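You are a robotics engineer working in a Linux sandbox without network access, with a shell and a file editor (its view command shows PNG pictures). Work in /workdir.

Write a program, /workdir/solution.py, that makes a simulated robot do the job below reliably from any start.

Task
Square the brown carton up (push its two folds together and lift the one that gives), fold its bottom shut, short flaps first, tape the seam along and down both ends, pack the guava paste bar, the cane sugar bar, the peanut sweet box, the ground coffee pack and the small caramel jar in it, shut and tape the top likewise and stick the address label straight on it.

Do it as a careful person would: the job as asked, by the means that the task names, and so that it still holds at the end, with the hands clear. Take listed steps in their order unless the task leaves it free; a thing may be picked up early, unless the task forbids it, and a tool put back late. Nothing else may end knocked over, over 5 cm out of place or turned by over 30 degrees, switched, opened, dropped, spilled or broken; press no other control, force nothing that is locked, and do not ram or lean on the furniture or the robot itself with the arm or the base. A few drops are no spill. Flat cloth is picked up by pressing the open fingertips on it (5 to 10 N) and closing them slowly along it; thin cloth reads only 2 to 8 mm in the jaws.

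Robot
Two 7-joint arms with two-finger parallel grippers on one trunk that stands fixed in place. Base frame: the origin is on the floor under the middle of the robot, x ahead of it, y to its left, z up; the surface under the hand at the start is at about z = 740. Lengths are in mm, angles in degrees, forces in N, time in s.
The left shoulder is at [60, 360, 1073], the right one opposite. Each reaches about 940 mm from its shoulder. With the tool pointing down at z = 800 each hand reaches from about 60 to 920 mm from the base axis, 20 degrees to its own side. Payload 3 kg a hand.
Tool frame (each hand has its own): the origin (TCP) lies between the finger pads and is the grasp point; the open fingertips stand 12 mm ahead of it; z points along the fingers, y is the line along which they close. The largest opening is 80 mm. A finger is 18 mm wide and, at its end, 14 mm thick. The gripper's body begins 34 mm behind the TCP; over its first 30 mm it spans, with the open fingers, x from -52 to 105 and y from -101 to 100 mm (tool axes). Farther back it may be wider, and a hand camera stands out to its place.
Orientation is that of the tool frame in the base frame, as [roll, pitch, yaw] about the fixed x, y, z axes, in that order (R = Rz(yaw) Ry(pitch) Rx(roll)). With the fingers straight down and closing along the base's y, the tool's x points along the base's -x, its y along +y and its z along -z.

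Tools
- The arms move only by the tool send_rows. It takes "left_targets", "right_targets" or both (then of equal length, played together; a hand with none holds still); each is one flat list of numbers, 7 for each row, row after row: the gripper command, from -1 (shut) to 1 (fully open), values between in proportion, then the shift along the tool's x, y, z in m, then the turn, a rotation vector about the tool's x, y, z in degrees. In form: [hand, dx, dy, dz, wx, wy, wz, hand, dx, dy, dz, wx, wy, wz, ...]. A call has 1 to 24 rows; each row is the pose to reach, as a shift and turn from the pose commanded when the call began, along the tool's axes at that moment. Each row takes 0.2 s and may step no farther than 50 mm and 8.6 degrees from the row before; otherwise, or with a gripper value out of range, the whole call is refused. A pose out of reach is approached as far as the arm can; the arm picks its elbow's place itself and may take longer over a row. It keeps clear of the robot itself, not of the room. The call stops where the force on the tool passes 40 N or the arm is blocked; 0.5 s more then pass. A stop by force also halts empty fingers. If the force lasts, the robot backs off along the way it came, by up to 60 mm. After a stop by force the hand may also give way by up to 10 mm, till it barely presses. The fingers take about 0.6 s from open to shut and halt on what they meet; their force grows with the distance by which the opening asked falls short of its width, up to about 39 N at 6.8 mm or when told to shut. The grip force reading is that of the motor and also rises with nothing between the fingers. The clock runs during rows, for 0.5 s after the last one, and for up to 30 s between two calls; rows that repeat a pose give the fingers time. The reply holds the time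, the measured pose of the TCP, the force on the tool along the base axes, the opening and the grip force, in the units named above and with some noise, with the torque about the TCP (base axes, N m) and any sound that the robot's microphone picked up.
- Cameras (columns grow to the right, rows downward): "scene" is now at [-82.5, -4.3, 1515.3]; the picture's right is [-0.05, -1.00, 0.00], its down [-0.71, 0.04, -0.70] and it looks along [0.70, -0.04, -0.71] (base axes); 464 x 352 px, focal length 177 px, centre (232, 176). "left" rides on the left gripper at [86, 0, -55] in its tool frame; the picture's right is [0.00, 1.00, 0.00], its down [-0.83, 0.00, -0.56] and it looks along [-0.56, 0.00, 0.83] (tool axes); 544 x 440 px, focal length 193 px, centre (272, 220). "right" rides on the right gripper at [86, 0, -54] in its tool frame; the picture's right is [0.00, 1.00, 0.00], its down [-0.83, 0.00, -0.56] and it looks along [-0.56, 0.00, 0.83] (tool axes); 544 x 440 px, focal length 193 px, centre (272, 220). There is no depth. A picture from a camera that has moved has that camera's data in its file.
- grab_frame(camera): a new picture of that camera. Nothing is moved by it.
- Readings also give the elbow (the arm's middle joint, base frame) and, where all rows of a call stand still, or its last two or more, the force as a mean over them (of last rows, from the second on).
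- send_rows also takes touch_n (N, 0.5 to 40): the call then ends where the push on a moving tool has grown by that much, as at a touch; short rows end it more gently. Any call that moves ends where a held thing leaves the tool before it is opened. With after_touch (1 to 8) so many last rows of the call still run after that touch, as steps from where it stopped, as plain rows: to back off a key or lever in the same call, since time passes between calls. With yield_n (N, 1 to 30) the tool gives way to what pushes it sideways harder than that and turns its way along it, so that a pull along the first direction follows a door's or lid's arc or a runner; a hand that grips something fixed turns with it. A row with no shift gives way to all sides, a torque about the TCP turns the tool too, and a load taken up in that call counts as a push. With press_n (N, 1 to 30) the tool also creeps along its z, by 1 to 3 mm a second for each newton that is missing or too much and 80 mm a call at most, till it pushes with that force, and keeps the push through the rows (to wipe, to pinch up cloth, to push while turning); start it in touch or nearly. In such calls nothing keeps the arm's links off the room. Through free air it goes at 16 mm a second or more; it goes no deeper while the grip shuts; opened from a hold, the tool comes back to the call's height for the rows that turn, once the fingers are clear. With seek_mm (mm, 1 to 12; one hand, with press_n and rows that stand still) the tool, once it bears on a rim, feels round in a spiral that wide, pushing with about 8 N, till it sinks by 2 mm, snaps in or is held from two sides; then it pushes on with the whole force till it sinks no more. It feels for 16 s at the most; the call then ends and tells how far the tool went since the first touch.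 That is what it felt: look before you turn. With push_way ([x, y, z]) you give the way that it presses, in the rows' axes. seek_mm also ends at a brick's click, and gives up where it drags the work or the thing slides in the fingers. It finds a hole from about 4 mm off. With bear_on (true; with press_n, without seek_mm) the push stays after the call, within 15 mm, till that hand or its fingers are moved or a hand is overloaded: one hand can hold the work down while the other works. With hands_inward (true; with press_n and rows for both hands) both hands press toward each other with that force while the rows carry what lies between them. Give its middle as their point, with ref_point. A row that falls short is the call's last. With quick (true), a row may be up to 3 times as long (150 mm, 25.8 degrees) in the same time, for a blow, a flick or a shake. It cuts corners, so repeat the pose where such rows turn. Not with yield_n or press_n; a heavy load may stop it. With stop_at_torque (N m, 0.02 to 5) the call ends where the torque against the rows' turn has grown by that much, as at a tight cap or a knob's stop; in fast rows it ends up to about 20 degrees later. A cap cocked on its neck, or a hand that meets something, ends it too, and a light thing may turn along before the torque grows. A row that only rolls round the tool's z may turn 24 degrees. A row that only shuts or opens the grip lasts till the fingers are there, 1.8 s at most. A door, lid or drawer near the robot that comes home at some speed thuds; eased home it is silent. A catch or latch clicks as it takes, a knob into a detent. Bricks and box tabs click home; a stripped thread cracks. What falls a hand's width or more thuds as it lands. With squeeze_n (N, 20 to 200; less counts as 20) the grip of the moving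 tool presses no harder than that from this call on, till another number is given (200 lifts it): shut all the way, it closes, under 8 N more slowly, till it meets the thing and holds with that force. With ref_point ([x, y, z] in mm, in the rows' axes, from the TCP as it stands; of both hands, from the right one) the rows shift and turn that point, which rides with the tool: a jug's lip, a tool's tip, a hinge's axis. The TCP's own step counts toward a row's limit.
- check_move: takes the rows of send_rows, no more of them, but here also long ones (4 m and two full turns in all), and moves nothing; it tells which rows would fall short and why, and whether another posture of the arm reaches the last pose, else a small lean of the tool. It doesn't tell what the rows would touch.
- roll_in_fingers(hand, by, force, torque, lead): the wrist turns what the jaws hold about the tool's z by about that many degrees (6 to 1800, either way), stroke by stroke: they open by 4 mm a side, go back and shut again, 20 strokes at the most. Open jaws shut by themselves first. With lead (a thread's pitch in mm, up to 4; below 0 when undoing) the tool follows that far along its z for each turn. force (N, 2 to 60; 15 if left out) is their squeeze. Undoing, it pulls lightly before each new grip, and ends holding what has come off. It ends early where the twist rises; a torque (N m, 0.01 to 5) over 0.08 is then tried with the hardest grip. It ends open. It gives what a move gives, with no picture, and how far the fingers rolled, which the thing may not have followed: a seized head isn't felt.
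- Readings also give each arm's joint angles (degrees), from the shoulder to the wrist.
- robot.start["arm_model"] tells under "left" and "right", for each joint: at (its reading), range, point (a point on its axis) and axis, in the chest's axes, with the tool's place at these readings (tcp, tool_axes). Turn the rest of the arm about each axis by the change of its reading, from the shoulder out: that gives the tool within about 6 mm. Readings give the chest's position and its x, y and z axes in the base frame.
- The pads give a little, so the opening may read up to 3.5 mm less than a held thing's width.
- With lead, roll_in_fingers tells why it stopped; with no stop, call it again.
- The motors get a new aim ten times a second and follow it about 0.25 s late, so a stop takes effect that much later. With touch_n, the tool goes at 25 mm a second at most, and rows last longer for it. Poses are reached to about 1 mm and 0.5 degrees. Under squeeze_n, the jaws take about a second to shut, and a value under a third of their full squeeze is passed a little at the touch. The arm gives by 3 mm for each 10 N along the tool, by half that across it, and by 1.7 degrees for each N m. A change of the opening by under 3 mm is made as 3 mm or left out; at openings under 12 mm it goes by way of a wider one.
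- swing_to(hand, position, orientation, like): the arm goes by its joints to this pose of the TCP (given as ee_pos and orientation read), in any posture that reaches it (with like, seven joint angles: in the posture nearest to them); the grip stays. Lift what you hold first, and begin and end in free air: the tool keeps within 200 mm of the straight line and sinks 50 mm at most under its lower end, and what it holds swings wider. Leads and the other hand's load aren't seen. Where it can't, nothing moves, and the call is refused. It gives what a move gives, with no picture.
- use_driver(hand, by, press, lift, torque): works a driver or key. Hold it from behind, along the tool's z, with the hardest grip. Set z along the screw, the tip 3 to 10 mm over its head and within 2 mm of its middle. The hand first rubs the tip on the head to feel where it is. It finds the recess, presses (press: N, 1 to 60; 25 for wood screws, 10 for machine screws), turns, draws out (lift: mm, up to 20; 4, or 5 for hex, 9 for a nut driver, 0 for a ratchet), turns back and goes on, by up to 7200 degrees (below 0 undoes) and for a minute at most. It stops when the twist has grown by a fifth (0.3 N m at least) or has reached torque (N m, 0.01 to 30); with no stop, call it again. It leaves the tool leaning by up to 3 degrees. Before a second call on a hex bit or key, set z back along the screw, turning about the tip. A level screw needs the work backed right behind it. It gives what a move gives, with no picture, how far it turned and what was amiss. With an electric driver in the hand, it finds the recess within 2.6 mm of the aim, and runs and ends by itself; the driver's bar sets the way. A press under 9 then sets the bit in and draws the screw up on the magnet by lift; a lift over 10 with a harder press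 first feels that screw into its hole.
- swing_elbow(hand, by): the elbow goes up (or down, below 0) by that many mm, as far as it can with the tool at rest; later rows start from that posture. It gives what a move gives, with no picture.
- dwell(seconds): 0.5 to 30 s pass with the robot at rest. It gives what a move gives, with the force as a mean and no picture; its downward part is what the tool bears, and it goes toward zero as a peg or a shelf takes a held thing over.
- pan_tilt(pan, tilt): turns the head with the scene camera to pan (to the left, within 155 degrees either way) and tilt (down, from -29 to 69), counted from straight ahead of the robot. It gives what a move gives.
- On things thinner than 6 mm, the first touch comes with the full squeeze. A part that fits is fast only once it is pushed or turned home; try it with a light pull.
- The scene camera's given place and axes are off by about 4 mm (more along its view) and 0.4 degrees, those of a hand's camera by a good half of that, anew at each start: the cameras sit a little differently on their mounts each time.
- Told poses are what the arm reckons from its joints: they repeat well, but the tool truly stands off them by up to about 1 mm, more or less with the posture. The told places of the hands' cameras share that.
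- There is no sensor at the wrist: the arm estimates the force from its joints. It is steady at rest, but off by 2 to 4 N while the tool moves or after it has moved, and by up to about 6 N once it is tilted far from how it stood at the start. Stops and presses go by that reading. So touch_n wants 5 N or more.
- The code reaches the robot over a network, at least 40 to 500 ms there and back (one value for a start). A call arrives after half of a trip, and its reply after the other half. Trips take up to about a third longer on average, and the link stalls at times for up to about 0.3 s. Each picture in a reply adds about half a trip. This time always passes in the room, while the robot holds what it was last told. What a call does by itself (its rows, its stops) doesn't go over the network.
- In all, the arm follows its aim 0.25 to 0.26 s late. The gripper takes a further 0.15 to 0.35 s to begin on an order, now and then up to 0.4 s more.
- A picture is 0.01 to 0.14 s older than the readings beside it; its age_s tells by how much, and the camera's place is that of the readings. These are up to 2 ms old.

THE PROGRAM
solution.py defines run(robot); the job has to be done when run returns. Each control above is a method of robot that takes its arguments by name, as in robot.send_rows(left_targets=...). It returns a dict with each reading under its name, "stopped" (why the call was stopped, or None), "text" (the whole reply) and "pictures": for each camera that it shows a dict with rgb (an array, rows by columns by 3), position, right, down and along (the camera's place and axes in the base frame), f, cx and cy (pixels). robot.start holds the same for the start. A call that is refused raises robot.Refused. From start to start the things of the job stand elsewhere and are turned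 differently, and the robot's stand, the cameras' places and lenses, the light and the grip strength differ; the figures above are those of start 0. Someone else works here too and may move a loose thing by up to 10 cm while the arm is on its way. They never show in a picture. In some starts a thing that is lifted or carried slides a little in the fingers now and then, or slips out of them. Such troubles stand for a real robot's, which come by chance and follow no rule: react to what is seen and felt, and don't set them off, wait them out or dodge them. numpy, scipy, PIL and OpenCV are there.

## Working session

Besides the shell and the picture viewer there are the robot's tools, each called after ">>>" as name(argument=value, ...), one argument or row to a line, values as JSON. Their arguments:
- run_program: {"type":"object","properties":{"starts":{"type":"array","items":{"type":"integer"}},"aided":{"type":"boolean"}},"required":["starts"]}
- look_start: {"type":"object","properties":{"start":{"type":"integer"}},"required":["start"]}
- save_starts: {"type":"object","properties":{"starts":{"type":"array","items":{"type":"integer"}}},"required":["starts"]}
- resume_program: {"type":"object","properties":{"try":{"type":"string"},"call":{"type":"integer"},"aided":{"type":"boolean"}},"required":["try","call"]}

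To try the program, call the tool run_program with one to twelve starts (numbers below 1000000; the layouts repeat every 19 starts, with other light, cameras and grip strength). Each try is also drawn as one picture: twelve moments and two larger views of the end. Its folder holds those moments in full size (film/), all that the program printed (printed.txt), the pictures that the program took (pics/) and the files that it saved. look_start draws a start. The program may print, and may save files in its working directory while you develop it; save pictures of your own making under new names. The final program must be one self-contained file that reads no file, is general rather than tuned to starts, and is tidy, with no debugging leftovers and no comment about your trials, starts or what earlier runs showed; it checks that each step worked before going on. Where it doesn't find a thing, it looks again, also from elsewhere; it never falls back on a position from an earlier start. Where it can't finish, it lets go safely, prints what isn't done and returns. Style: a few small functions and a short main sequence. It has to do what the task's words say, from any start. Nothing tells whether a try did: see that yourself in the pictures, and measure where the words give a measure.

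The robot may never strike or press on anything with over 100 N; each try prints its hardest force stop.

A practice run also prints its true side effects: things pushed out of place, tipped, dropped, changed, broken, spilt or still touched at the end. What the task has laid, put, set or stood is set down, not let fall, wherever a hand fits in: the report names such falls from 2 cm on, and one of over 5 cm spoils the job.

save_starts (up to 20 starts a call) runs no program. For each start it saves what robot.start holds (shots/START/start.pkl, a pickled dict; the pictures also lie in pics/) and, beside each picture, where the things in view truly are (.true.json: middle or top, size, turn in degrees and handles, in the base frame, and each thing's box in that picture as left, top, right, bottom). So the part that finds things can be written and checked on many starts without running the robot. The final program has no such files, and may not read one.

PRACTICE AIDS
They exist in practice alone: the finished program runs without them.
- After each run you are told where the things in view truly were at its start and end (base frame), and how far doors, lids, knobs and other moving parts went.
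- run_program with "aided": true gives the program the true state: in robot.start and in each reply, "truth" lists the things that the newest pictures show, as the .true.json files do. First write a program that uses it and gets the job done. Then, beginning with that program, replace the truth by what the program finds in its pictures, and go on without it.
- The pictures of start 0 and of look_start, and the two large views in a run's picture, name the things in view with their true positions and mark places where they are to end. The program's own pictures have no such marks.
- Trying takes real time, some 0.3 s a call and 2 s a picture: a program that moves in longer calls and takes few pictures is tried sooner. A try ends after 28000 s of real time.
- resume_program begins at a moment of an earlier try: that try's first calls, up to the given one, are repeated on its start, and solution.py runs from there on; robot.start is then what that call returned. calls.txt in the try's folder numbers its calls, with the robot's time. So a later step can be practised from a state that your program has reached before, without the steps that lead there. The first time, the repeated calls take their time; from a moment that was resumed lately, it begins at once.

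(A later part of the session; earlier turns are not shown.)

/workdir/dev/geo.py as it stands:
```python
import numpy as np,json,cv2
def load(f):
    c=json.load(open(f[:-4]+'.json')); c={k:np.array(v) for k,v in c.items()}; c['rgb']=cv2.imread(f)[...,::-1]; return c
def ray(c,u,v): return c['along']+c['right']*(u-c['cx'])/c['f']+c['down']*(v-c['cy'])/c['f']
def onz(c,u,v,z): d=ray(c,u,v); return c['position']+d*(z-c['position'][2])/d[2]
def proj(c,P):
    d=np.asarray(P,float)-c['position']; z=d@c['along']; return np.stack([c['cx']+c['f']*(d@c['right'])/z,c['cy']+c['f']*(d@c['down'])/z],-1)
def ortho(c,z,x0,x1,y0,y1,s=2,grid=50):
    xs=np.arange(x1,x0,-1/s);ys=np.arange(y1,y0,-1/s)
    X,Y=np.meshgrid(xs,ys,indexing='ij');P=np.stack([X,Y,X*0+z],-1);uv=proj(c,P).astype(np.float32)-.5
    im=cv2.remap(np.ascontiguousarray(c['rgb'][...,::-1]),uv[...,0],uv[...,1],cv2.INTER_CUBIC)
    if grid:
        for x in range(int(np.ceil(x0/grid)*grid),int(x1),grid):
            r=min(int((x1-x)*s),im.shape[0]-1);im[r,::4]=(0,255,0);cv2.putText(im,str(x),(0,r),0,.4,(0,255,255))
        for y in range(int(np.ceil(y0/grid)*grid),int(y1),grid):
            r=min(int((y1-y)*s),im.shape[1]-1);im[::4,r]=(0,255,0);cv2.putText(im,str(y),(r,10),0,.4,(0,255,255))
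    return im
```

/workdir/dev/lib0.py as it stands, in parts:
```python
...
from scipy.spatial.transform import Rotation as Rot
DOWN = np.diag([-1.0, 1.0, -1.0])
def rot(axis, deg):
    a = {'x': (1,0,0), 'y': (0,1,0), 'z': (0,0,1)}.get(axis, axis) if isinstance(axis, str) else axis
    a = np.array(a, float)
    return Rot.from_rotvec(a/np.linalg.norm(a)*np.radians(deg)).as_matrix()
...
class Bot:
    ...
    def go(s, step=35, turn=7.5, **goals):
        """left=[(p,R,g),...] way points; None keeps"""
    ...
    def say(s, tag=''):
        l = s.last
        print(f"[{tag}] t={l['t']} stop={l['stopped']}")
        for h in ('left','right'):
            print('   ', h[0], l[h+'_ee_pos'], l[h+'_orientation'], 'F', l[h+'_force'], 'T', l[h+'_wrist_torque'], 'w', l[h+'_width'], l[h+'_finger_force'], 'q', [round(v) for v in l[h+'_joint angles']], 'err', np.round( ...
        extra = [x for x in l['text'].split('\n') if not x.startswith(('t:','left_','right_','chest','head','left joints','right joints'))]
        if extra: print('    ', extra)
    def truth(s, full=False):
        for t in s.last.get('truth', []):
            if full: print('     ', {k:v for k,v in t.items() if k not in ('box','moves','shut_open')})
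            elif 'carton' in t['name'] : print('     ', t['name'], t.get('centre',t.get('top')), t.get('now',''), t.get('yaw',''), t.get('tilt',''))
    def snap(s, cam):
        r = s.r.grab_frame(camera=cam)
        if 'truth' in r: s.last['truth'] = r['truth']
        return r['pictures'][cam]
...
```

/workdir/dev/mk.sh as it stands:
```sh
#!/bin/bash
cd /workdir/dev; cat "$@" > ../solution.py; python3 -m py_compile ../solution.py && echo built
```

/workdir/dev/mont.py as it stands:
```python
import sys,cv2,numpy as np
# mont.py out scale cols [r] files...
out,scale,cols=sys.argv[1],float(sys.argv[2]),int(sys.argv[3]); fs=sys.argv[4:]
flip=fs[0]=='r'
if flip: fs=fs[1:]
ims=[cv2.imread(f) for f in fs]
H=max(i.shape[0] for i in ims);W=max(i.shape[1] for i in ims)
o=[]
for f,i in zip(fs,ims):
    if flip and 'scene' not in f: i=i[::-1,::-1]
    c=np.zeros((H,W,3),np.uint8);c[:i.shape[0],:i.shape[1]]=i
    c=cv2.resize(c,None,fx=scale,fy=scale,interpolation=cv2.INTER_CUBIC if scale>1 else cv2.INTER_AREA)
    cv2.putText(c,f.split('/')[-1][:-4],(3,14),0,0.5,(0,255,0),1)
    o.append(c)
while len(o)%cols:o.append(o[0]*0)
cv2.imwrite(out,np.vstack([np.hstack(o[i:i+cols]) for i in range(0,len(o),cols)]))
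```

View /workdir/pics/m.png

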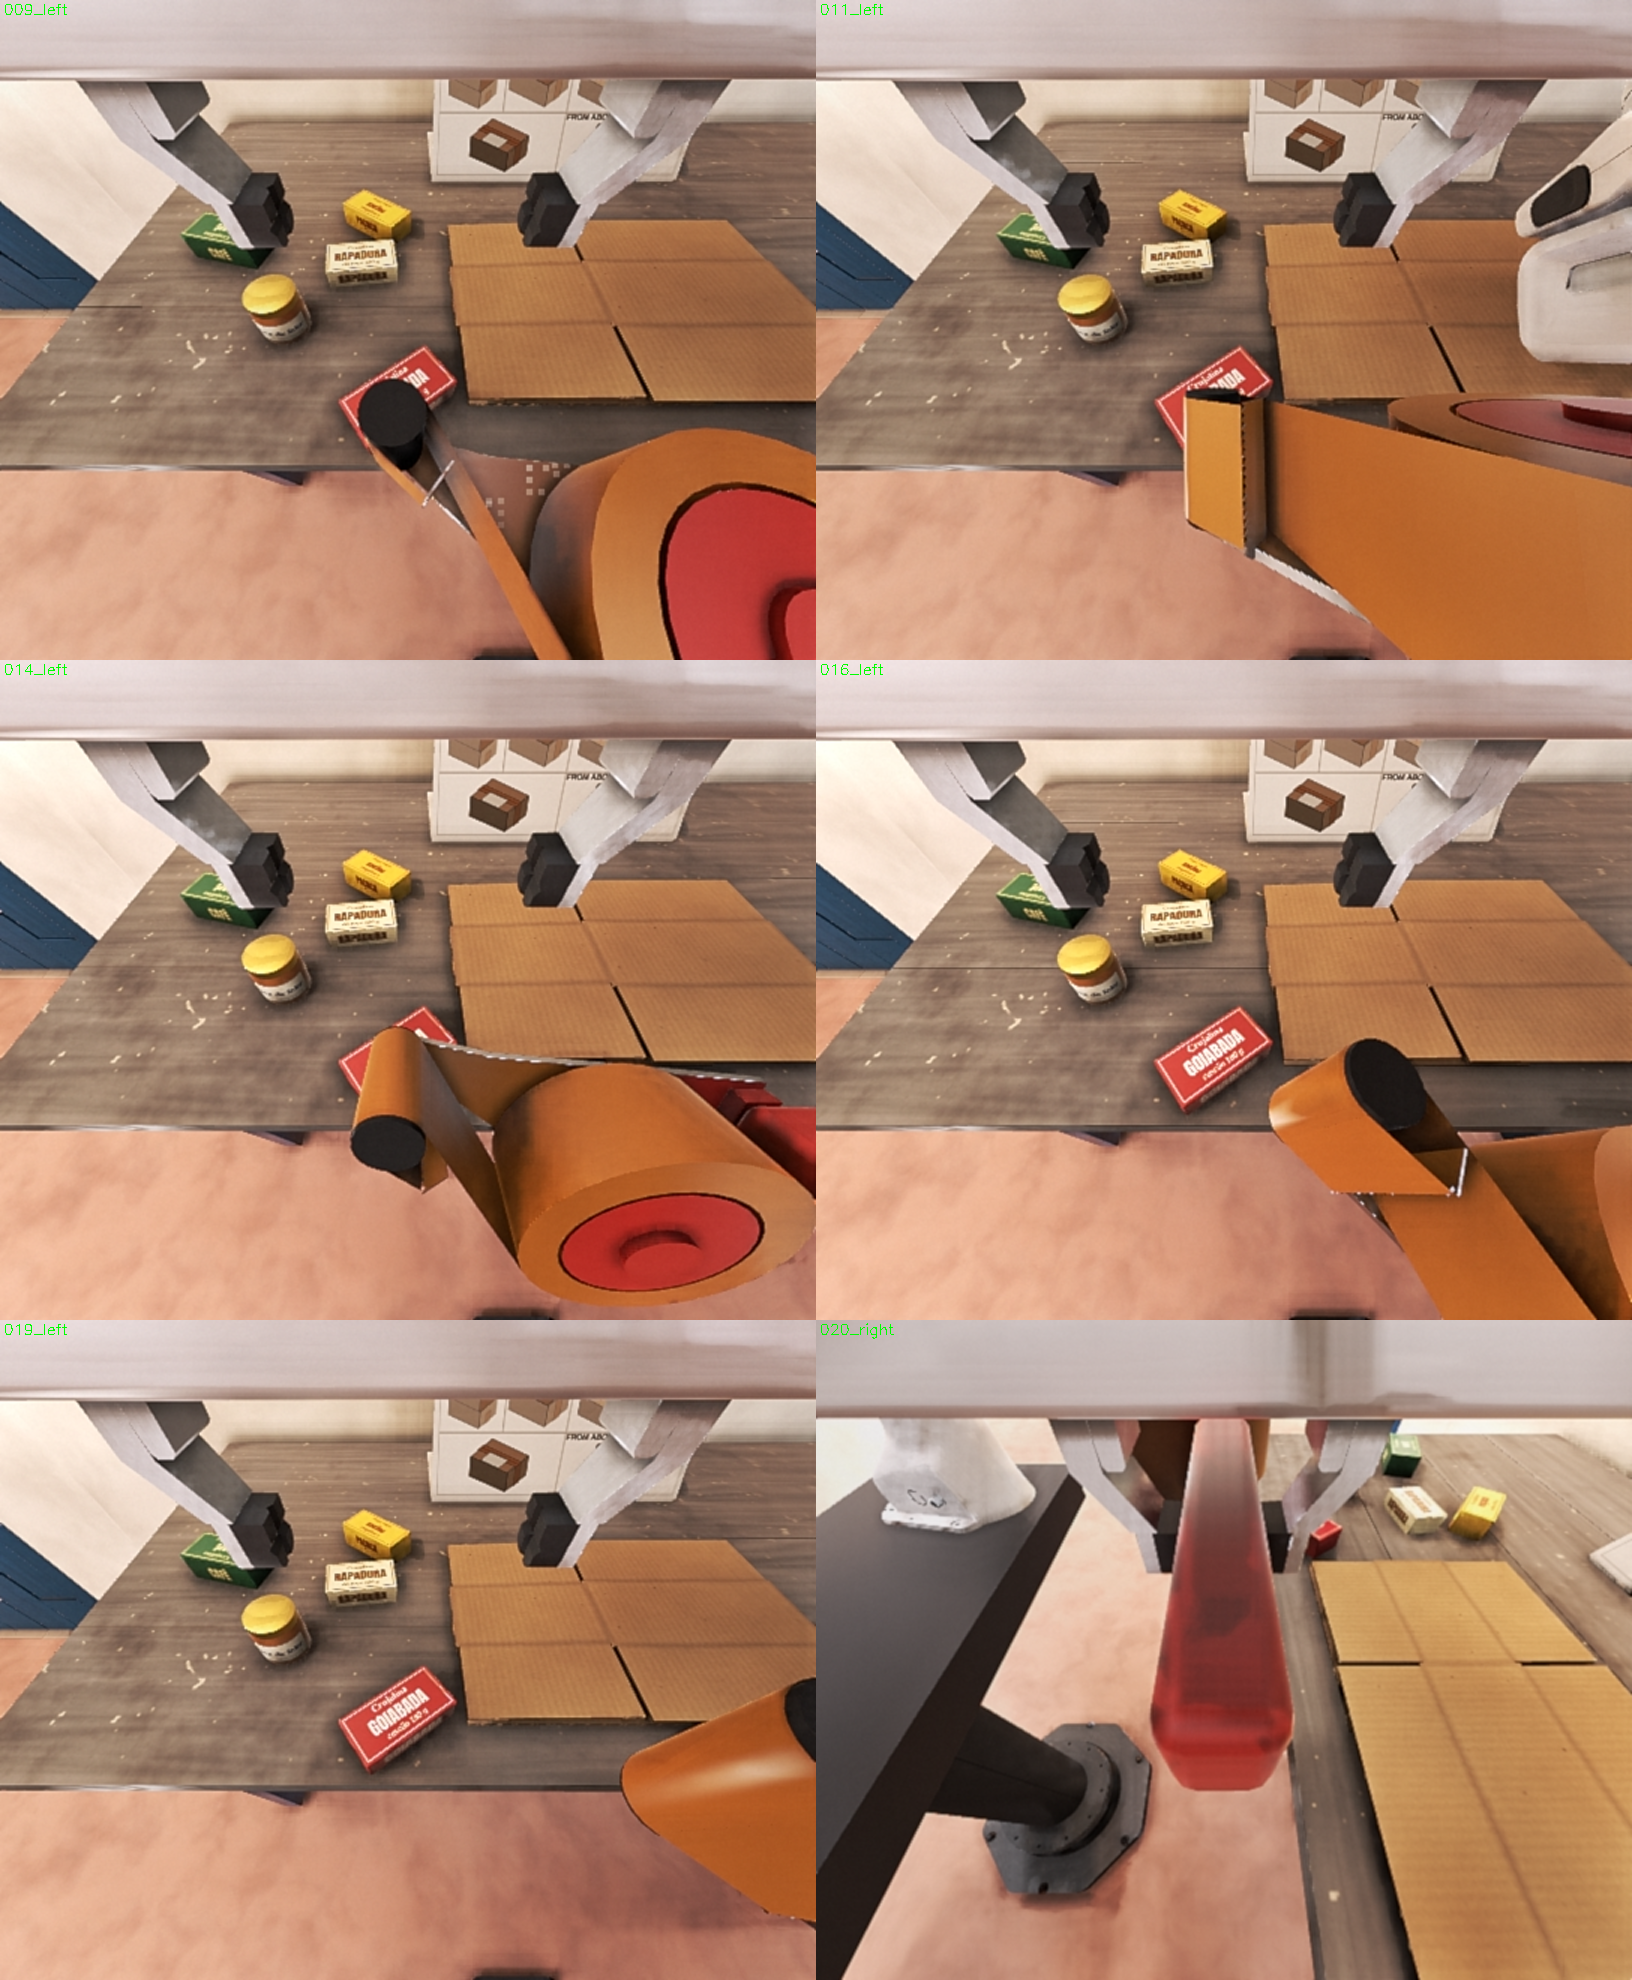

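```bash
cd /workdir/dev; python3 -c "
from geo import *
c=load('/workdir/runs/004_start0/pics/009_left.png')
print(c['position'])
b=ortho(c,889.8+25-2,410,520,110,280,6,10)
cv2.imwrite('/workdir/pics/o.png',b)
"
python3 - <<'E'
import re
s=open('/workdir/dev/lib0.py').read()
s=s.replace("DOWN = np.diag","_log=open('log.txt','w')\ndef log(*a):\n    print(*a,file=_log,flush=True)\nnp.set_printoptions(precision=1,suppress=True,linewidth=200)\nDOWN = np.diag",1)
s=s.replace("print(f\"[","log(f\"[").replace("print('   ","log('   ")
open('/workdir/dev/lib0.py','w').write(s)
E
grep -n "print(" lib0.py
```

```text
[ 473.3  250.7 1013.9]
5:    print(*a,file=_log,flush=True)
```

View /workdir/pics/o.png

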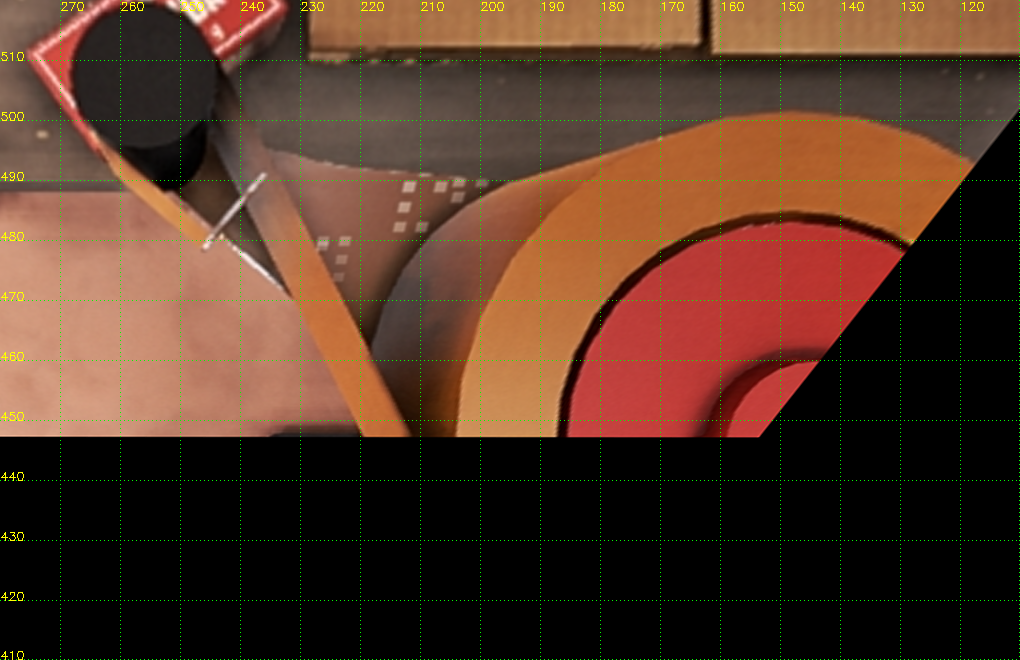

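```bash
cd /workdir/dev; cat >> lib0.py <<'E'
def ang(b):
    T={t['name'].replace('brown carton','').strip():t for t in b.last.get('truth',[]) if 'carton' in t['name']}
    o=[]
    for n,t in sorted(T.items()):
        if 'now' in t: o.append(''.join(w[0] for w in n.split())+'=%g'%t['now'])
    for n in ('','inside'):
        if n in T: t=T[n]; o.append(f"{n or 'body'} {t.get('centre',t.get('top'))} yaw {t['yaw']} tilt {t.get('tilt','')}")
    log('      ',' '.join(o)); return T
def brief(b,tag='',hs='lr'):
    l=b.last; s=f"[{tag}] t={l['t']}"
    for h in ('left','right'):
        if h[0] in hs: s+=f" {h[0]}:{np.array(l[h+'_ee_pos'])} F{np.array(l[h+'_force'])} w{l[h+'_width']}"
    extra = [x for x in l['text'].split('\n') if not x.startswith(('t:','left_','right_','chest','head','left joints','right joints'))]
    log(s,*extra)
E
cat > e3.py <<'E'
def run(robot):
    b = Bot(robot)
    RL=rot('z',-90)@DOWN; RR=rot('z',90)@DOWN
    b.go(left=[((680,110,900),DOWN,.5),((680,110,775),)], right=[((680,-130,900),DOWN,.5),((680,-130,775),)]); b.say('a')
    b.go(left=((680,110,745),),touch_n=6); brief(b,'touch')
    b.go(right=((680,-130,745),),touch_n=6); brief(b,'touch');ang(b)
    pl,pr=b.cmd['left'][0],b.cmd['right'][0]
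    b.go(left=(pl+(-70,-10,0),),right=(pr+(-70,-10,0),),step=10); brief(b,'drag'); ang(b)
    b.go(left=((640,330,950),RL,.25),right=((640,-330,950),RR,.25)); b.snap('scene'); ang(b); b.truth(True)
E
./mk.sh lib0.py e3.py
```

```text
built
```

>>> run_program(
  starts=[0],
  aided=true,
)

```text
start 0: the program ran to its end; ended at 13 s after 6 calls; force stops 0; side effects: none; picture: runs/005_start0/film.png
truly, at the start (base frame, mm): guava paste bar middle [575.0, 258.0, 756.0], turned -54.0 degrees; brown carton inside top [665.0, 75.0, 828.0], turned -90.0 degrees; cane sugar bar middle [755.0, 309.0, 754.0], turned -83.0 degrees; peanut sweet box middle [847.0, 295.0, 757.0], turned 52.0 degrees; ground coffee pack middle [794.0, 488.0, 759.0], turned 75.0 degrees; small caramel jar middle [665.0, 386.0, 770.0], turned -84.0 degrees; address label middle [695.0, -485.0, 815.0], turned -90.0 degrees; brown carton back bottom flap middle [616.0, -95.0, 752.0], turned to 0.0 degrees (shut 90.0, open 0.0); brown carton right bottom flap middle [620.0, -130.0, 745.0], turned to -0.0 degrees (shut 90.0, open 0.0); brown carton back wall middle [710.0, -95.0, 752.0], turned to 178.0 degrees (shut 90.0, open 0.0); brown carton front bottom flap middle [616.0, 75.0, 742.0], turned to 0.0 degrees (shut 90.0, open 0.0); brown carton left bottom flap middle [620.0, 110.0, 749.0], turned to 0.0 degrees (shut 90.0, open 0.0); brown carton left wall middle [710.0, 110.0, 749.0], turned to 2.0 degrees (shut 90.0, open 0.0); brown carton back top flap middle [804.0, -95.0, 752.0], turned to 0.0 degrees (shut 90.0, open 0.0); red tape gun middle [724.0, -316.0, 769.0], turned 2.0 degrees; brown carton front top flap middle [804.0, 75.0, 742.0], turned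 to 0.0 degrees (shut 90.0, open 0.0)
truly, at the end (base frame, mm): guava paste bar middle [575.0, 258.0, 756.0], turned -54.0 degrees; brown carton inside top [649.0, 72.0, 828.0], turned -91.0 degrees; cane sugar bar middle [755.0, 309.0, 754.0], turned -83.0 degrees; peanut sweet box middle [847.0, 295.0, 757.0], turned 52.0 degrees; ground coffee pack middle [794.0, 488.0, 759.0], turned 75.0 degrees; small caramel jar middle [665.0, 386.0, 770.0], turned -84.0 degrees; address label middle [695.0, -485.0, 815.0], turned -90.0 degrees; red tape gun middle [724.0, -316.0, 769.0], turned 2.0 degrees; label feeder middle [721.0, -485.0, 777.0], turned -90.0 degrees; brown carton right bottom flap middle [600.0, -132.0, 745.0], turned to 0.0 degrees (shut 90.0, open 0.0); brown carton right wall middle [690.0, -134.0, 745.0], turned to 2.0 degrees (shut 90.0, open 0.0); brown carton left bottom flap middle [605.0, 108.0, 748.0], turned to 0.3 degrees (shut 90.0, open 0.0); brown carton left wall middle [695.0, 106.0, 749.0], turned to 2.0 degrees (shut 90.0, open 0.0); brown carton back wall middle [691.0, -99.0, 752.0], turned to 178.0 degrees (shut 90.0, open 0.0); brown carton back bottom flap middle [597.0, -97.0, 751.0], turned to 0.3 degrees (shut 90.0, open 0.0); brown carton right top flap middle [780.0, -136.0, 745.0], turned to -0.0 degrees (shut 90.0, open 0.0)
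truly, parts that move: brown carton back bottom flap turns from 90 (shut) to 0 (open) degrees: 0 at the start, 0 to 0.3 on the way, 0.3 at the end; brown carton right bottom flap turns from 90 (shut) to 0 (open) degrees: -0 at the start, -0 to -0 on the way, 0 at the end; brown carton back wall turns from 90 (shut) to 0 (open) degrees: 178 at the start, 178 to 178 on the way, 178 at the end; brown carton front bottom flap turns from 90 (shut) to 0 (open) degrees: 0 at the start, 0 to 0.1 on the way, 0 at the end; brown carton left bottom flap turns from 90 (shut) to 0 (open) degrees: 0 at the start, 0 to 0.3 on the way, 0.3 at the end; brown carton left wall turns from 90 (shut) to 0 (open) degrees: 2 at the start, 2 to 2 on the way, 2 at the end; brown carton back top flap turns from 90 (shut) to 0 (open) degrees: 0 at the start, 0 to 0 on the way, 0 at the end; brown carton front top flap turns from 90 (shut) to 0 (open) degrees: 0 at the start, 0 to 0 on the way, 0 at the end
```

```bash
cd /workdir; cat > dev/last.sh <<'E'
#!/bin/bash
ls -d /workdir/runs/*/ | sort -V | tail -${1:-1} | head -1
E
chmod +x dev/last.sh; D=$(dev/last.sh); ls $D; cut -c1-260 $D/log.txt
```

```text
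calls.txt
film
film.png
log.txt
pics
printed.txt
solution.py
[a] t=3.5 stop=None
    l [680.6, 110.1, 776.0] [-179.9, 0.2, 180.0] F [0.0, 2.0, 1.8] T [-0.18, -0.07, -0.03] w 60.0 0.0 q [15, 46, 8, 97, -9, 38, 27] err [0.6 0.1 1. ]
    r [680.5, -130.1, 775.6] [180.0, 0.0, 180.0] F [0.4, -0.6, 0.4] T [-0.06, -0.07, -0.02] w 60.0 0.1 q [19, 44, 1, 99, -2, 36, 21] err [ 0.5 -0.1  0.6]
[touch] t=5.0 l:[680.  110.5 764.5] F[1.8 1.7 1.4] w60.0 r:[ 679.5 -130.1  774.9] F[ 1.8 -0.2  0.4] w60.0 stopped in row 1 (left hand): the force on the tool changed by as much as was asked; the commanded pose now lies on the row's line, as far along as the to
[touch] t=6.5 l:[680.  110.2 764.6] F[2.2 0.5 1.4] w60.0 r:[ 679.8 -129.5  766. ] F[ 1.8 -0.4  0.7] w60.0 stopped in row 1 (right hand): the force on the tool changed by as much as was asked; the commanded pose now lies on the row's line, as far along as the t
       bbf=0 btf=0 bw=178 fbf=0.1 ftf=0 lbf=0 ltf=0 lw=2 rbf=0 inside [665.0, 75.0, 828.0] yaw -90.0 tilt 
[drag] t=8.9 l:[610.  100.3 764.9] F[2.9 0.7 0. ] w60.0 r:[ 609.8 -139.7  765.7] F[-0.8 -0.9 -1.6] w60.0
       bbf=0.3 btf=0 bw=178 fbf=0 ftf=0 lbf=0.3 ltf=0 lw=2 rbf=0 inside [649.0, 72.0, 828.0] yaw -91.0 tilt 
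       bbf=0.3 bw=178 fbf=0 lbf=0.3 ltf=0 lw=2 rbf=0 inside [649.0, 72.0, 828.0] yaw -91.0 tilt 
      {'name': 'guava paste bar', 'centre': [575.0, 258.0, 756.0], 'size': [95.0, 48.0, 32.0], 'yaw': -54.0, 'tilt': 0, 'foot_top_z': [740.0, 772.0]}
      {'name': 'brown carton inside', 'top': [649.0, 72.0, 828.0], 'size': [228.0, 158.0], 'yaw': -91.0}
      {'name': 'cane sugar bar', 'centre': [755.0, 309.0, 754.0], 'size': [85.0, 50.0, 28.0], 'yaw': -83.0, 'tilt': 0, 'foot_top_z': [740.0, 768.0]}
      {'name': 'peanut sweet box', 'centre': [847.0, 295.0, 757.0], 'size': [90.0, 45.0, 34.0], 'yaw': 52.0, 'tilt': 0, 'foot_top_z': [740.0, 774.0]}
      {'name': 'ground coffee pack', 'centre': [794.0, 488.0, 759.0], 'size': [95.0, 52.0, 38.0], 'yaw': 75.0, 'tilt': 0, 'foot_top_z': [740.0, 778.0]}
      {'name': 'small caramel jar', 'centre': [665.0, 386.0, 770.0], 'size': [52.0, 52.0, 60.0], 'yaw': -84.0, 'tilt': 0, 'foot_top_z': [740.0, 800.0]}
      {'name': 'address label', 'centre': [695.0, -485.0, 815.0], 'size': [76.0, 114.0, 0.0], 'yaw': -90.0, 'tilt': 0, 'foot_top_z': [814.0, 816.0]}
      {'name': 'red tape gun', 'centre': [724.0, -316.0, 769.0], 'size': [307.0, 125.0, 58.0], 'yaw': 2.0, 'tilt': 0, 'foot_top_z': [740.0, 798.0], 'handles': [[631.0, -337.0, 769.0]]}
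      {'name': 'label feeder', 'centre': [721.0, -485.0, 777.0], 'size': [120.0, 118.0, 75.0], 'yaw': -90.0, 'tilt': 0, 'foot_top_z': [740.0, 815.0]}
      {'name': 'brown carton right bottom flap', 'centre': [600.0, -132.0, 745.0], 'handles': [[566.0, -104.0, 744.0]], 'axis': [0.02, 1.0, -0.03], 'pivot': [643.0, -133.0, 745.0], 'now': 0.0}
      {'name': 'brown carton left bottom flap', 'centre': [605.0, 108.0, 748.0], 'handles': [[569.0, 82.0, 749.0]], 'axis': [-0.02, -1.0, 0.03], 'pivot': [648.0, 107.0, 749.0], 'now': 0.3}
      {'name': 'brown carton left wall', 'centre': [695.0, 106.0, 749.0], 'axis': [-1.0, 0.02, 0.0], 'pivot': [693.0, 21.0, 750.0], 'now': 2.0}
      {'name': 'brown carton back wall', 'centre': [691.0, -99.0, 752.0], 'axis': [-1.0, 0.02, 0.0], 'pivot': [688.0, -219.0, 750.0], 'now': 178.0}
      {'name': 'brown carton back bottom flap', 'centre': [597.0, -97.0, 751.0], 'handles': [[561.0, -135.0, 751.0]], 'axis': [-0.02, -1.0, 0.0], 'pivot': [640.0, -98.0, 752.0], 'now': 0.3}
      {'name': 'brown carton front bottom flap', 'centre': [600.0, 73.0, 742.0], 'handles': [[566.0, 113.0, 742.0]], 'axis': [0.02, 1.0, 0.0], 'pivot': [643.0, 72.0, 742.0], 'now': 0.0}
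      {'name': 'brown carton left top flap', 'centre': [785.0, 104.0, 749.0], 'handles': [[819.0, 104.0, 749.0]], 'axis': [0.02, 1.0, -0.03], 'pivot': [741.0, 105.0, 749.0], 'now': 0.0}
```

```bash
cd /workdir/dev; cat > e3.py <<'E'
def run(robot):
    b = Bot(robot)
    RL=rot('z',-90)@DOWN; RR=rot('z',90)@DOWN
    b.go(left=[((680,110,900),DOWN,.5),((680,110,775),)], right=[((680,-130,900),DOWN,.5),((680,-130,775),)])
    b.go(left=((680,110,762.5),),right=((680,-130,764),)); brief(b,'press')
    pl,pr=b.cmd['left'][0],b.cmd['right'][0]
    b.go(left=(pl+(-70,-20,0),),right=(pr+(-70,-20,0),),step=10); brief(b,'drag'); T=ang(b)
    c=np.array(T['inside']['top'])+(45,0,0); c[2]=740
    b.go(left=[((610,100,850),),(c+(0,130,110),RL,.25),(c+(0,132,14),)],right=[((610,-150,850),),(c+(0,-305,110),RR,.25),(c+(0,-305,14),)]); b.say('a');
    b.snap('left'); b.snap('right'); b.snap('scene'); ang(b)
    for y in (-301,-298,-295,-292,-289):
        b.go(right=(c+(0,y,14),)); brief(b,'push'); ang(b)
    for z in (17,20,25,30,40):
        b.go(right=(c+(0,-289+(z-14)*.15,z),)); brief(b,'lift'); ang(b)
    b.snap('scene')
E
./mk.sh lib0.py e3.py
```

```text
built
```

>>> run_program(
  starts=[0],
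  aided=true,
)

```text
start 0: the program ran to its end; ended at 23 s after 18 calls; force stops 1, the hardest at 40 N; side effects: sweets carton right is still touched; sweets carton left is still touched; picture: runs/006_start0/film.png
truly, at the start (base frame, mm): guava paste bar middle [575.0, 258.0, 756.0], turned -54.0 degrees; brown carton inside top [665.0, 75.0, 828.0], turned -90.0 degrees; cane sugar bar middle [755.0, 309.0, 754.0], turned -83.0 degrees; peanut sweet box middle [847.0, 295.0, 757.0], turned 52.0 degrees; ground coffee pack middle [794.0, 488.0, 759.0], turned 75.0 degrees; small caramel jar middle [665.0, 386.0, 770.0], turned -84.0 degrees; address label middle [695.0, -485.0, 815.0], turned -90.0 degrees; brown carton back bottom flap middle [616.0, -95.0, 752.0], turned to 0.0 degrees (shut 90.0, open 0.0); brown carton right bottom flap middle [620.0, -130.0, 745.0], turned to -0.0 degrees (shut 90.0, open 0.0); brown carton back wall middle [710.0, -95.0, 752.0], turned to 178.0 degrees (shut 90.0, open 0.0); brown carton front bottom flap middle [616.0, 75.0, 742.0], turned to 0.0 degrees (shut 90.0, open 0.0); brown carton left bottom flap middle [620.0, 110.0, 749.0], turned to 0.0 degrees (shut 90.0, open 0.0); brown carton left wall middle [710.0, 110.0, 749.0], turned to 2.0 degrees (shut 90.0, open 0.0); brown carton back top flap middle [804.0, -95.0, 752.0], turned to 0.0 degrees (shut 90.0, open 0.0); red tape gun middle [724.0, -316.0, 769.0], turned 2.0 degrees; brown carton front top flap middle [804.0, 75.0, 742.0], turned to 0.0 degrees (shut 90.0, open 0.0)
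truly, at the end (base frame, mm): brown carton middle [642.0, 67.0, 749.0], turned -90.0 degrees; guava paste bar middle [654.0, 250.0, 756.0], turned -49.0 degrees; brown carton inside top [598.0, 72.0, 836.0], turned -90.0 degrees; ground coffee pack middle [794.0, 488.0, 759.0], turned 75.0 degrees; small caramel jar middle [665.0, 386.0, 770.0], turned -84.0 degrees; address label middle [695.0, -485.0, 815.0], turned -90.0 degrees; brown carton left wall middle [642.0, 102.0, 754.0], turned to 2.0 degrees (shut 90.0, open 0.0); brown carton right wall middle [642.0, -138.0, 765.0], turned to 2.0 degrees (shut 90.0, open 0.0); brown carton left bottom flap middle [552.0, 102.0, 754.0], turned to 0.0 degrees (shut 90.0, open 0.0); brown carton left top flap middle [732.0, 102.0, 754.0], turned to 0.0 degrees (shut 90.0, open 0.0); brown carton back wall middle [642.0, -102.0, 770.0], turned to 178.0 degrees (shut 90.0, open 0.0); brown carton right top flap middle [732.0, -138.0, 765.0], turned to -0.0 degrees (shut 90.0, open 0.0); brown carton right bottom flap middle [552.0, -138.0, 765.0], turned to 0.1 degrees (shut 90.0, open 0.0); red tape gun middle [724.0, -320.0, 769.0], turned 2.0 degrees; brown carton front bottom flap middle [548.0, 67.0, 749.0], turned to 0.1 degrees (shut 90.0, open 0.0); brown carton front top flap middle [736.0, 66.0, 749.0], turned to 0.0 degrees (shut 90.0, open 0.0)
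truly, parts that move: brown carton back bottom flap turns from 90 (shut) to 0 (open) degrees: 0 at the start, 0 to 0 on the way, 0 at the end; brown carton right bottom flap turns from 90 (shut) to 0 (open) degrees: -0 at the start, -0 to 0.1 on the way, 0.1 at the end; brown carton back wall turns from 90 (shut) to 0 (open) degrees: 178 at the start, 178 to 178 on the way, 178 at the end; brown carton front bottom flap turns from 90 (shut) to 0 (open) degrees: 0 at the start, 0 to 0.1 on the way, 0.1 at the end; brown carton left bottom flap turns from 90 (shut) to 0 (open) degrees: 0 at the start, 0 to 0 on the way, 0 at the end; brown carton left wall turns from 90 (shut) to 0 (open) degrees: 2 at the start, 2 to 2 on the way, 2 at the end; brown carton back top flap turns from 90 (shut) to 0 (open) degrees: 0 at the start, 0 to 0 on the way, 0 at the end; brown carton front top flap turns from 90 (shut) to 0 (open) degrees: 0 at the start, 0 to 0 on the way, 0 at the end
```

```bash
cd /workdir; D=$(dev/last.sh); cut -c1-200 $D/log.txt; ls $D/pics/*.png
```

```text
[press] t=4.4 l:[679.8 109.7 764.3] F[-0.8  2.   5. ] w60.0 r:[ 680.2 -129.6  765.9] F[-1.2 -1.   3.3] w60.0
[drag] t=6.9 l:[611.1  90.6 764.4] F[4.3 2.2 1.7] w60.0 r:[ 610.6 -149.3  765.9] F[ 3.2 -0.2  2.3] w60.0
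       bbf=0 btf=0 bw=178 fbf=0.1 ftf=0 lbf=0 ltf=0 lw=2 rbf=0.1 inside [597.0, 56.0, 828.0] yaw -90.0 tilt 
[a] t=11.5 stop=stopped in row 18 (right hand): the force on the tool passed its limit at 40 N (the readings are from after the stop); the commanded pose is now the measured one
    l [641.0, 188.7, 759.9] [-179.6, 0.0, 89.8] F [0.9, 1.5, 0.4] T [-0.06, -0.14, 0.0] w 50.0 0.1 q [-3, 42, 19, 111, -24, 31, -58] err [0. 0. 0.]
    r [642.2, -249.1, 759.6] [-179.9, 0.0, -89.8] F [0.2, -1.6, -2.2] T [-0.05, 0.02, -0.12] w 50.0 0.1 q [-3, 39, 12, 115, -17, 28, -68] err [0. 0. 0.]
     ['stops so far: 1, the hardest at 40 N', 'stopped in row 18 (right hand): the force on the tool passed its limit at 40 N (the readings are from after the stop); the commanded pose is now the meas
       bw=178 fbf=0.1 ftf=0 lbf=0 ltf=0 lw=2 rbf=0.1 rtf=-0 rw=2 body [642.0, 56.0, 742.0] yaw -90.0 tilt 0 inside [597.0, 56.0, 828.0] yaw -90.0 tilt 
[push] t=13.6 l:[641.3 188.2 760. ] F[0.2 1.4 0.3] w50.0 r:[ 642.5 -244.6  755.6] F[ 1.3 -1.4  2. ] w50.0 stops so far: 1, the hardest at 40 N
       bbf=0 btf=0 bw=178 lbf=0 ltf=0 lw=2 rbf=0.1 rtf=-0 rw=2 body [642.0, 56.0, 742.0] yaw -90.0 tilt 0 inside [597.0, 56.0, 828.0] yaw -90.0 tilt 
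[push] t=14.6 l:[641.3 188.3 759.9] F[0.2 1.3 0.3] w50.0 r:[ 641.9 -242.6  754.4] F[ 1.6 -1.8  0.9] w50.0 stops so far: 1, the hardest at 40 N
       bbf=0 btf=0 bw=178 lbf=0 ltf=0 lw=2 rbf=0.1 rtf=-0 rw=2 body [641.0, 56.0, 742.0] yaw -90.0 tilt 0 inside [597.0, 56.0, 829.0] yaw -90.0 tilt 
[push] t=15.5 l:[641.4 188.2 759.9] F[0.1 1.2 0.2] w50.0 r:[ 641.4 -239.4  753.4] F[ 0.5 -2.5 -1.2] w50.0 stops so far: 1, the hardest at 40 N
       bbf=0 btf=0 bw=178 lbf=0 ltf=0 lw=2 rbf=0.1 rtf=-0 rw=2 body [642.0, 59.0, 742.0] yaw -90.0 tilt 0 inside [597.0, 59.0, 829.0] yaw -90.0 tilt 
[push] t=16.5 l:[641.5 189.2 760.1] F[0.3 3.5 0.5] w50.0 r:[ 642.2 -237.6  753.8] F[ 0.1 -5.7 -0.7] w50.0 stops so far: 1, the hardest at 40 N
       btf=0 bw=178 fbf=0.1 lbf=0 ltf=0 lw=2 rbf=0.1 rtf=-0 rw=2 body [642.0, 61.0, 742.0] yaw -90.0 tilt 0 inside [597.0, 61.0, 828.0] yaw -90.0 tilt 
[push] t=17.4 l:[641.7 188.6 760.9] F[0.7 3.4 0.9] w50.0 r:[ 641.5 -235.1  754.1] F[-0.1 -6.  -2.2] w50.0 stops so far: 1, the hardest at 40 N
       bw=178 fbf=0.1 ftf=0 lbf=0 ltf=0 lw=2 rbf=0.1 rtf=-0 rw=2 body [642.0, 64.0, 742.0] yaw -90.0 tilt 0 inside [597.0, 64.0, 828.0] yaw -90.0 tilt 
[lift] t=18.4 l:[641.5 188.8 760.8] F[0.4 3.8 2.2] w50.0 r:[ 641.8 -234.2  756.7] F[-1.1 -6.  -3. ] w50.0 stops so far: 1, the hardest at 40 N
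       bw=178 fbf=0.1 ftf=0 lbf=0 ltf=0 lw=2 rbf=0.1 rtf=-0 rw=2 body [642.0, 64.0, 743.0] yaw -90.0 tilt 0 inside [597.0, 65.0, 829.0] yaw -90.0 tilt 
[lift] t=19.3 l:[641.5 188.8 760.8] F[0.8 3.4 1.8] w50.0 r:[ 642.  -233.7  759.6] F[-0.5 -6.1 -3.1] w50.0 stops so far: 1, the hardest at 40 N
       bw=178 fbf=0.1 ftf=0 lbf=0 ltf=0 lw=2 rbf=0.1 rtf=-0 rw=2 body [642.0, 65.0, 743.0] yaw -90.0 tilt 1 inside [597.0, 66.0, 830.0] yaw -90.0 tilt 
[lift] t=20.3 l:[641.4 188.9 760.9] F[0.7 3.5 1.6] w50.0 r:[ 642.3 -233.1  764.1] F[-0.4 -5.6 -3. ] w50.0 stops so far: 1, the hardest at 40 N
       bw=178 fbf=0.1 ftf=0 lbf=0 ltf=0 lw=2 rbf=0.1 rtf=-0 rw=2 body [642.0, 65.0, 745.0] yaw -90.0 tilt 1 inside [597.0, 68.0, 831.0] yaw -90.0 tilt 
[lift] t=21.2 l:[641.4 188.9 760.9] F[0.4 4.  2.1] w50.0 r:[ 642.  -232.9  769.1] F[-0.4 -5.7 -2.5] w50.0 stops so far: 1, the hardest at 40 N
       bw=178 fbf=0.1 ftf=0 lbf=0 ltf=0 lw=2 rbf=0.1 rtf=-0 rw=2 body [642.0, 66.0, 746.0] yaw -90.0 tilt 2 inside [597.0, 69.0, 833.0] yaw -90.0 tilt 
[lift] t=22.2 l:[641.5 189.1 761.1] F[0.4 4.5 2.6] w50.0 r:[ 642.2 -231.2  780. ] F[-1.1 -7.4 -3.4] w50.0 stops so far: 1, the hardest at 40 N
       bw=178 fbf=0.1 ftf=0 lbf=0 ltf=0 lw=2 rbf=0.1 rtf=-0 rw=2 body [642.0, 66.0, 749.0] yaw -90.0 tilt 4 inside [597.0, 72.0, 836.0] yaw -90.0 tilt 
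/workdir/runs/006_start0//pics/000_left.png
/workdir/runs/006_start0//pics/000_right.png
/workdir/runs/006_start0//pics/000_scene.png
/workdir/runs/006_start0//pics/006_left.png
/workdir/runs/006_start0//pics/007_right.png
/workdir/runs/006_start0//pics/009_scene.png
/workdir/runs/006_start0//pics/021_scene.png
```

```bash
cd /workdir; P=$(dev/last.sh)/pics; python3 dev/mont.py pics/m.png 1.3 2 r $P/006_left.png $P/007_right.png $P/009_scene.png $P/021_scene.png
```

```text
(no output)
```

View /workdir/pics/m.png

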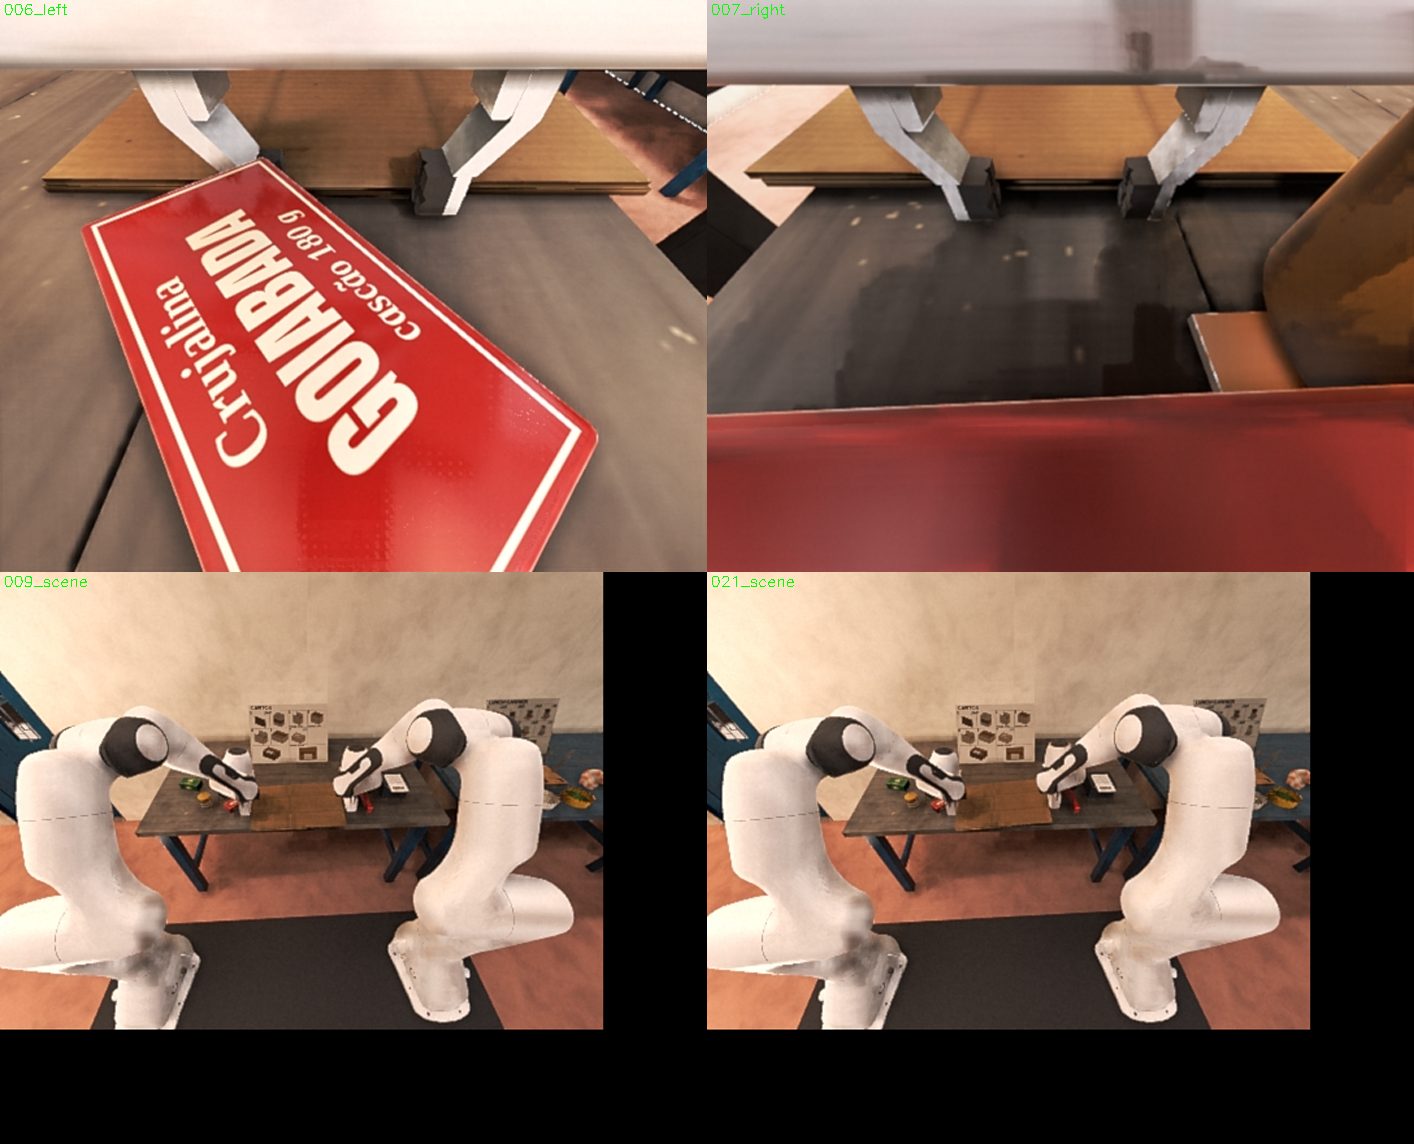

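```bash
cd /workdir/dev; cat > e3.py <<'E'
def run(robot):
    b = Bot(robot)
    RL=rot('z',-90)@DOWN; RR=rot('z',90)@DOWN
    b.go(left=[((680,110,900),DOWN,.5),((680,110,775),)], right=[((680,-130,900),DOWN,.5),((680,-130,775),)])
    b.go(left=((680,110,762.5),),right=((680,-130,764),)); brief(b,'press')
    pl,pr=b.cmd['left'][0],b.cmd['right'][0]
    b.go(left=(pl+(-125,-35,0),),right=(pr+(-125,-35,0),),step=15); brief(b,'drag'); T=ang(b)
    c=np.array(T['inside']['top'])+(45,0,0); c[2]=740
    b.go(left=[((560,80,850),),(c+(0,134,110),RL,.25),(c+(0,134,13.5),)],right=[((560,-160,850),),(c+(0,-303,110),RR,.25),(c+(0,-303,13.5),)]); brief(b,'a');
    b.snap('scene'); ang(b)
    for y in (-295,-292,-289,-286,-283,-280,-277,-274):
        b.go(right=(c+(0,y,13.5),)); brief(b,'push'); T=ang(b)
        if T['left wall']['now']>4 or b.last['stopped']: break
    for z in (17,20,25,30,40):
        b.go(right=(c+(0,y+(z-14)*.1,z),)); brief(b,'lift'); ang(b)
    b.snap('scene');b.snap('right')
E
./mk.sh lib0.py e3.py
```

```text
built
```

>>> run_program(
  starts=[17],
  aided=true,
)

```text
start 17: the program ran to its end; ended at 25 s after 20 calls; force stops 0; side effects: sweets carton is still touched; sweets carton right is still touched; sweets carton left is still touched; picture: runs/007_start17/film.png
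truly, at the start (base frame, mm): guava paste bar middle [888.0, 256.0, 756.0], turned 135.0 degrees; brown carton inside top [665.0, 75.0, 828.0], turned -90.0 degrees; cane sugar bar middle [648.0, 271.0, 754.0], turned -12.0 degrees; peanut sweet box middle [821.0, 438.0, 757.0], turned -116.0 degrees; ground coffee pack middle [712.0, 410.0, 759.0], turned -14.0 degrees; small caramel jar middle [658.0, 490.0, 770.0], turned -168.0 degrees; address label middle [695.0, -485.0, 815.0], turned -90.0 degrees; brown carton back wall middle [710.0, -95.0, 752.0], turned to 178.0 degrees (shut 90.0, open 0.0); brown carton back bottom flap middle [616.0, -95.0, 752.0], turned to 0.0 degrees (shut 90.0, open 0.0); brown carton back top flap middle [804.0, -95.0, 752.0], turned to 0.0 degrees (shut 90.0, open 0.0); brown carton left bottom flap middle [620.0, 110.0, 749.0], turned to 0.0 degrees (shut 90.0, open 0.0); red tape gun middle [724.0, -316.0, 769.0], turned 2.0 degrees; brown carton front bottom flap middle [616.0, 75.0, 742.0], turned to 0.0 degrees (shut 90.0, open 0.0); brown carton left wall middle [710.0, 110.0, 749.0], turned to 2.0 degrees (shut 90.0, open 0.0); brown carton front top flap middle [804.0, 75.0, 742.0], turned to 0.0 degrees (shut 90.0, open 0.0)
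truly, at the end (base frame, mm): guava paste bar middle [888.0, 256.0, 756.0], turned 135.0 degrees; brown carton inside top [543.0, 55.0, 828.0], turned -90.0 degrees; cane sugar bar middle [648.0, 271.0, 754.0], turned -12.0 degrees; peanut sweet box middle [821.0, 438.0, 757.0], turned -116.0 degrees; ground coffee pack middle [712.0, 410.0, 759.0], turned -14.0 degrees; small caramel jar middle [658.0, 490.0, 770.0], turned -168.0 degrees; address label middle [695.0, -485.0, 815.0], turned -90.0 degrees; brown carton left wall middle [587.0, 92.0, 762.0], turned to 11.1 degrees (shut 90.0, open 0.0); brown carton right wall middle [587.0, -149.0, 758.0], turned to 11.1 degrees (shut 90.0, open 0.0); brown carton left bottom flap middle [497.0, 92.0, 762.0], turned to 0.0 degrees (shut 90.0, open 0.0); brown carton back wall middle [587.0, -112.0, 778.0], turned to 168.9 degrees (shut 90.0, open 0.0); brown carton left top flap middle [677.0, 92.0, 762.0], turned to 0.0 degrees (shut 90.0, open 0.0); brown carton right bottom flap middle [497.0, -149.0, 758.0], turned to 0.1 degrees (shut 90.0, open 0.0); brown carton right top flap middle [677.0, -149.0, 758.0], turned to -0.0 degrees (shut 90.0, open 0.0); brown carton front bottom flap middle [493.0, 55.0, 742.0], turned to 0.2 degrees (shut 90.0, open 0.0); brown carton back bottom flap middle [493.0, -112.0, 778.0], turned to 0.0 degrees (shut 90.0, open 0.0)
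truly, parts that move: brown carton back wall turns from 90 (shut) to 0 (open) degrees: 178 at the start, 168.9 to 178 on the way, 168.9 at the end; brown carton back bottom flap turns from 90 (shut) to 0 (open) degrees: 0 at the start, 0 to 0 on the way, 0 at the end; brown carton back top flap turns from 90 (shut) to 0 (open) degrees: 0 at the start, 0 to 0 on the way, 0 at the end; brown carton left bottom flap turns from 90 (shut) to 0 (open) degrees: 0 at the start, 0 to 0 on the way, 0 at the end; brown carton front bottom flap turns from 90 (shut) to 0 (open) degrees: 0 at the start, 0 to 0.2 on the way, 0.2 at the end; brown carton left wall turns from 90 (shut) to 0 (open) degrees: 2 at the start, 2 to 11.1 on the way, 11.1 at the end; brown carton front top flap turns from 90 (shut) to 0 (open) degrees: 0 at the start, 0 to 0 on the way, 0 at the end; brown carton left top flap turns from 90 (shut) to 0 (open) degrees: 0 at the start, 0 to 0 on the way, 0 at the end
```

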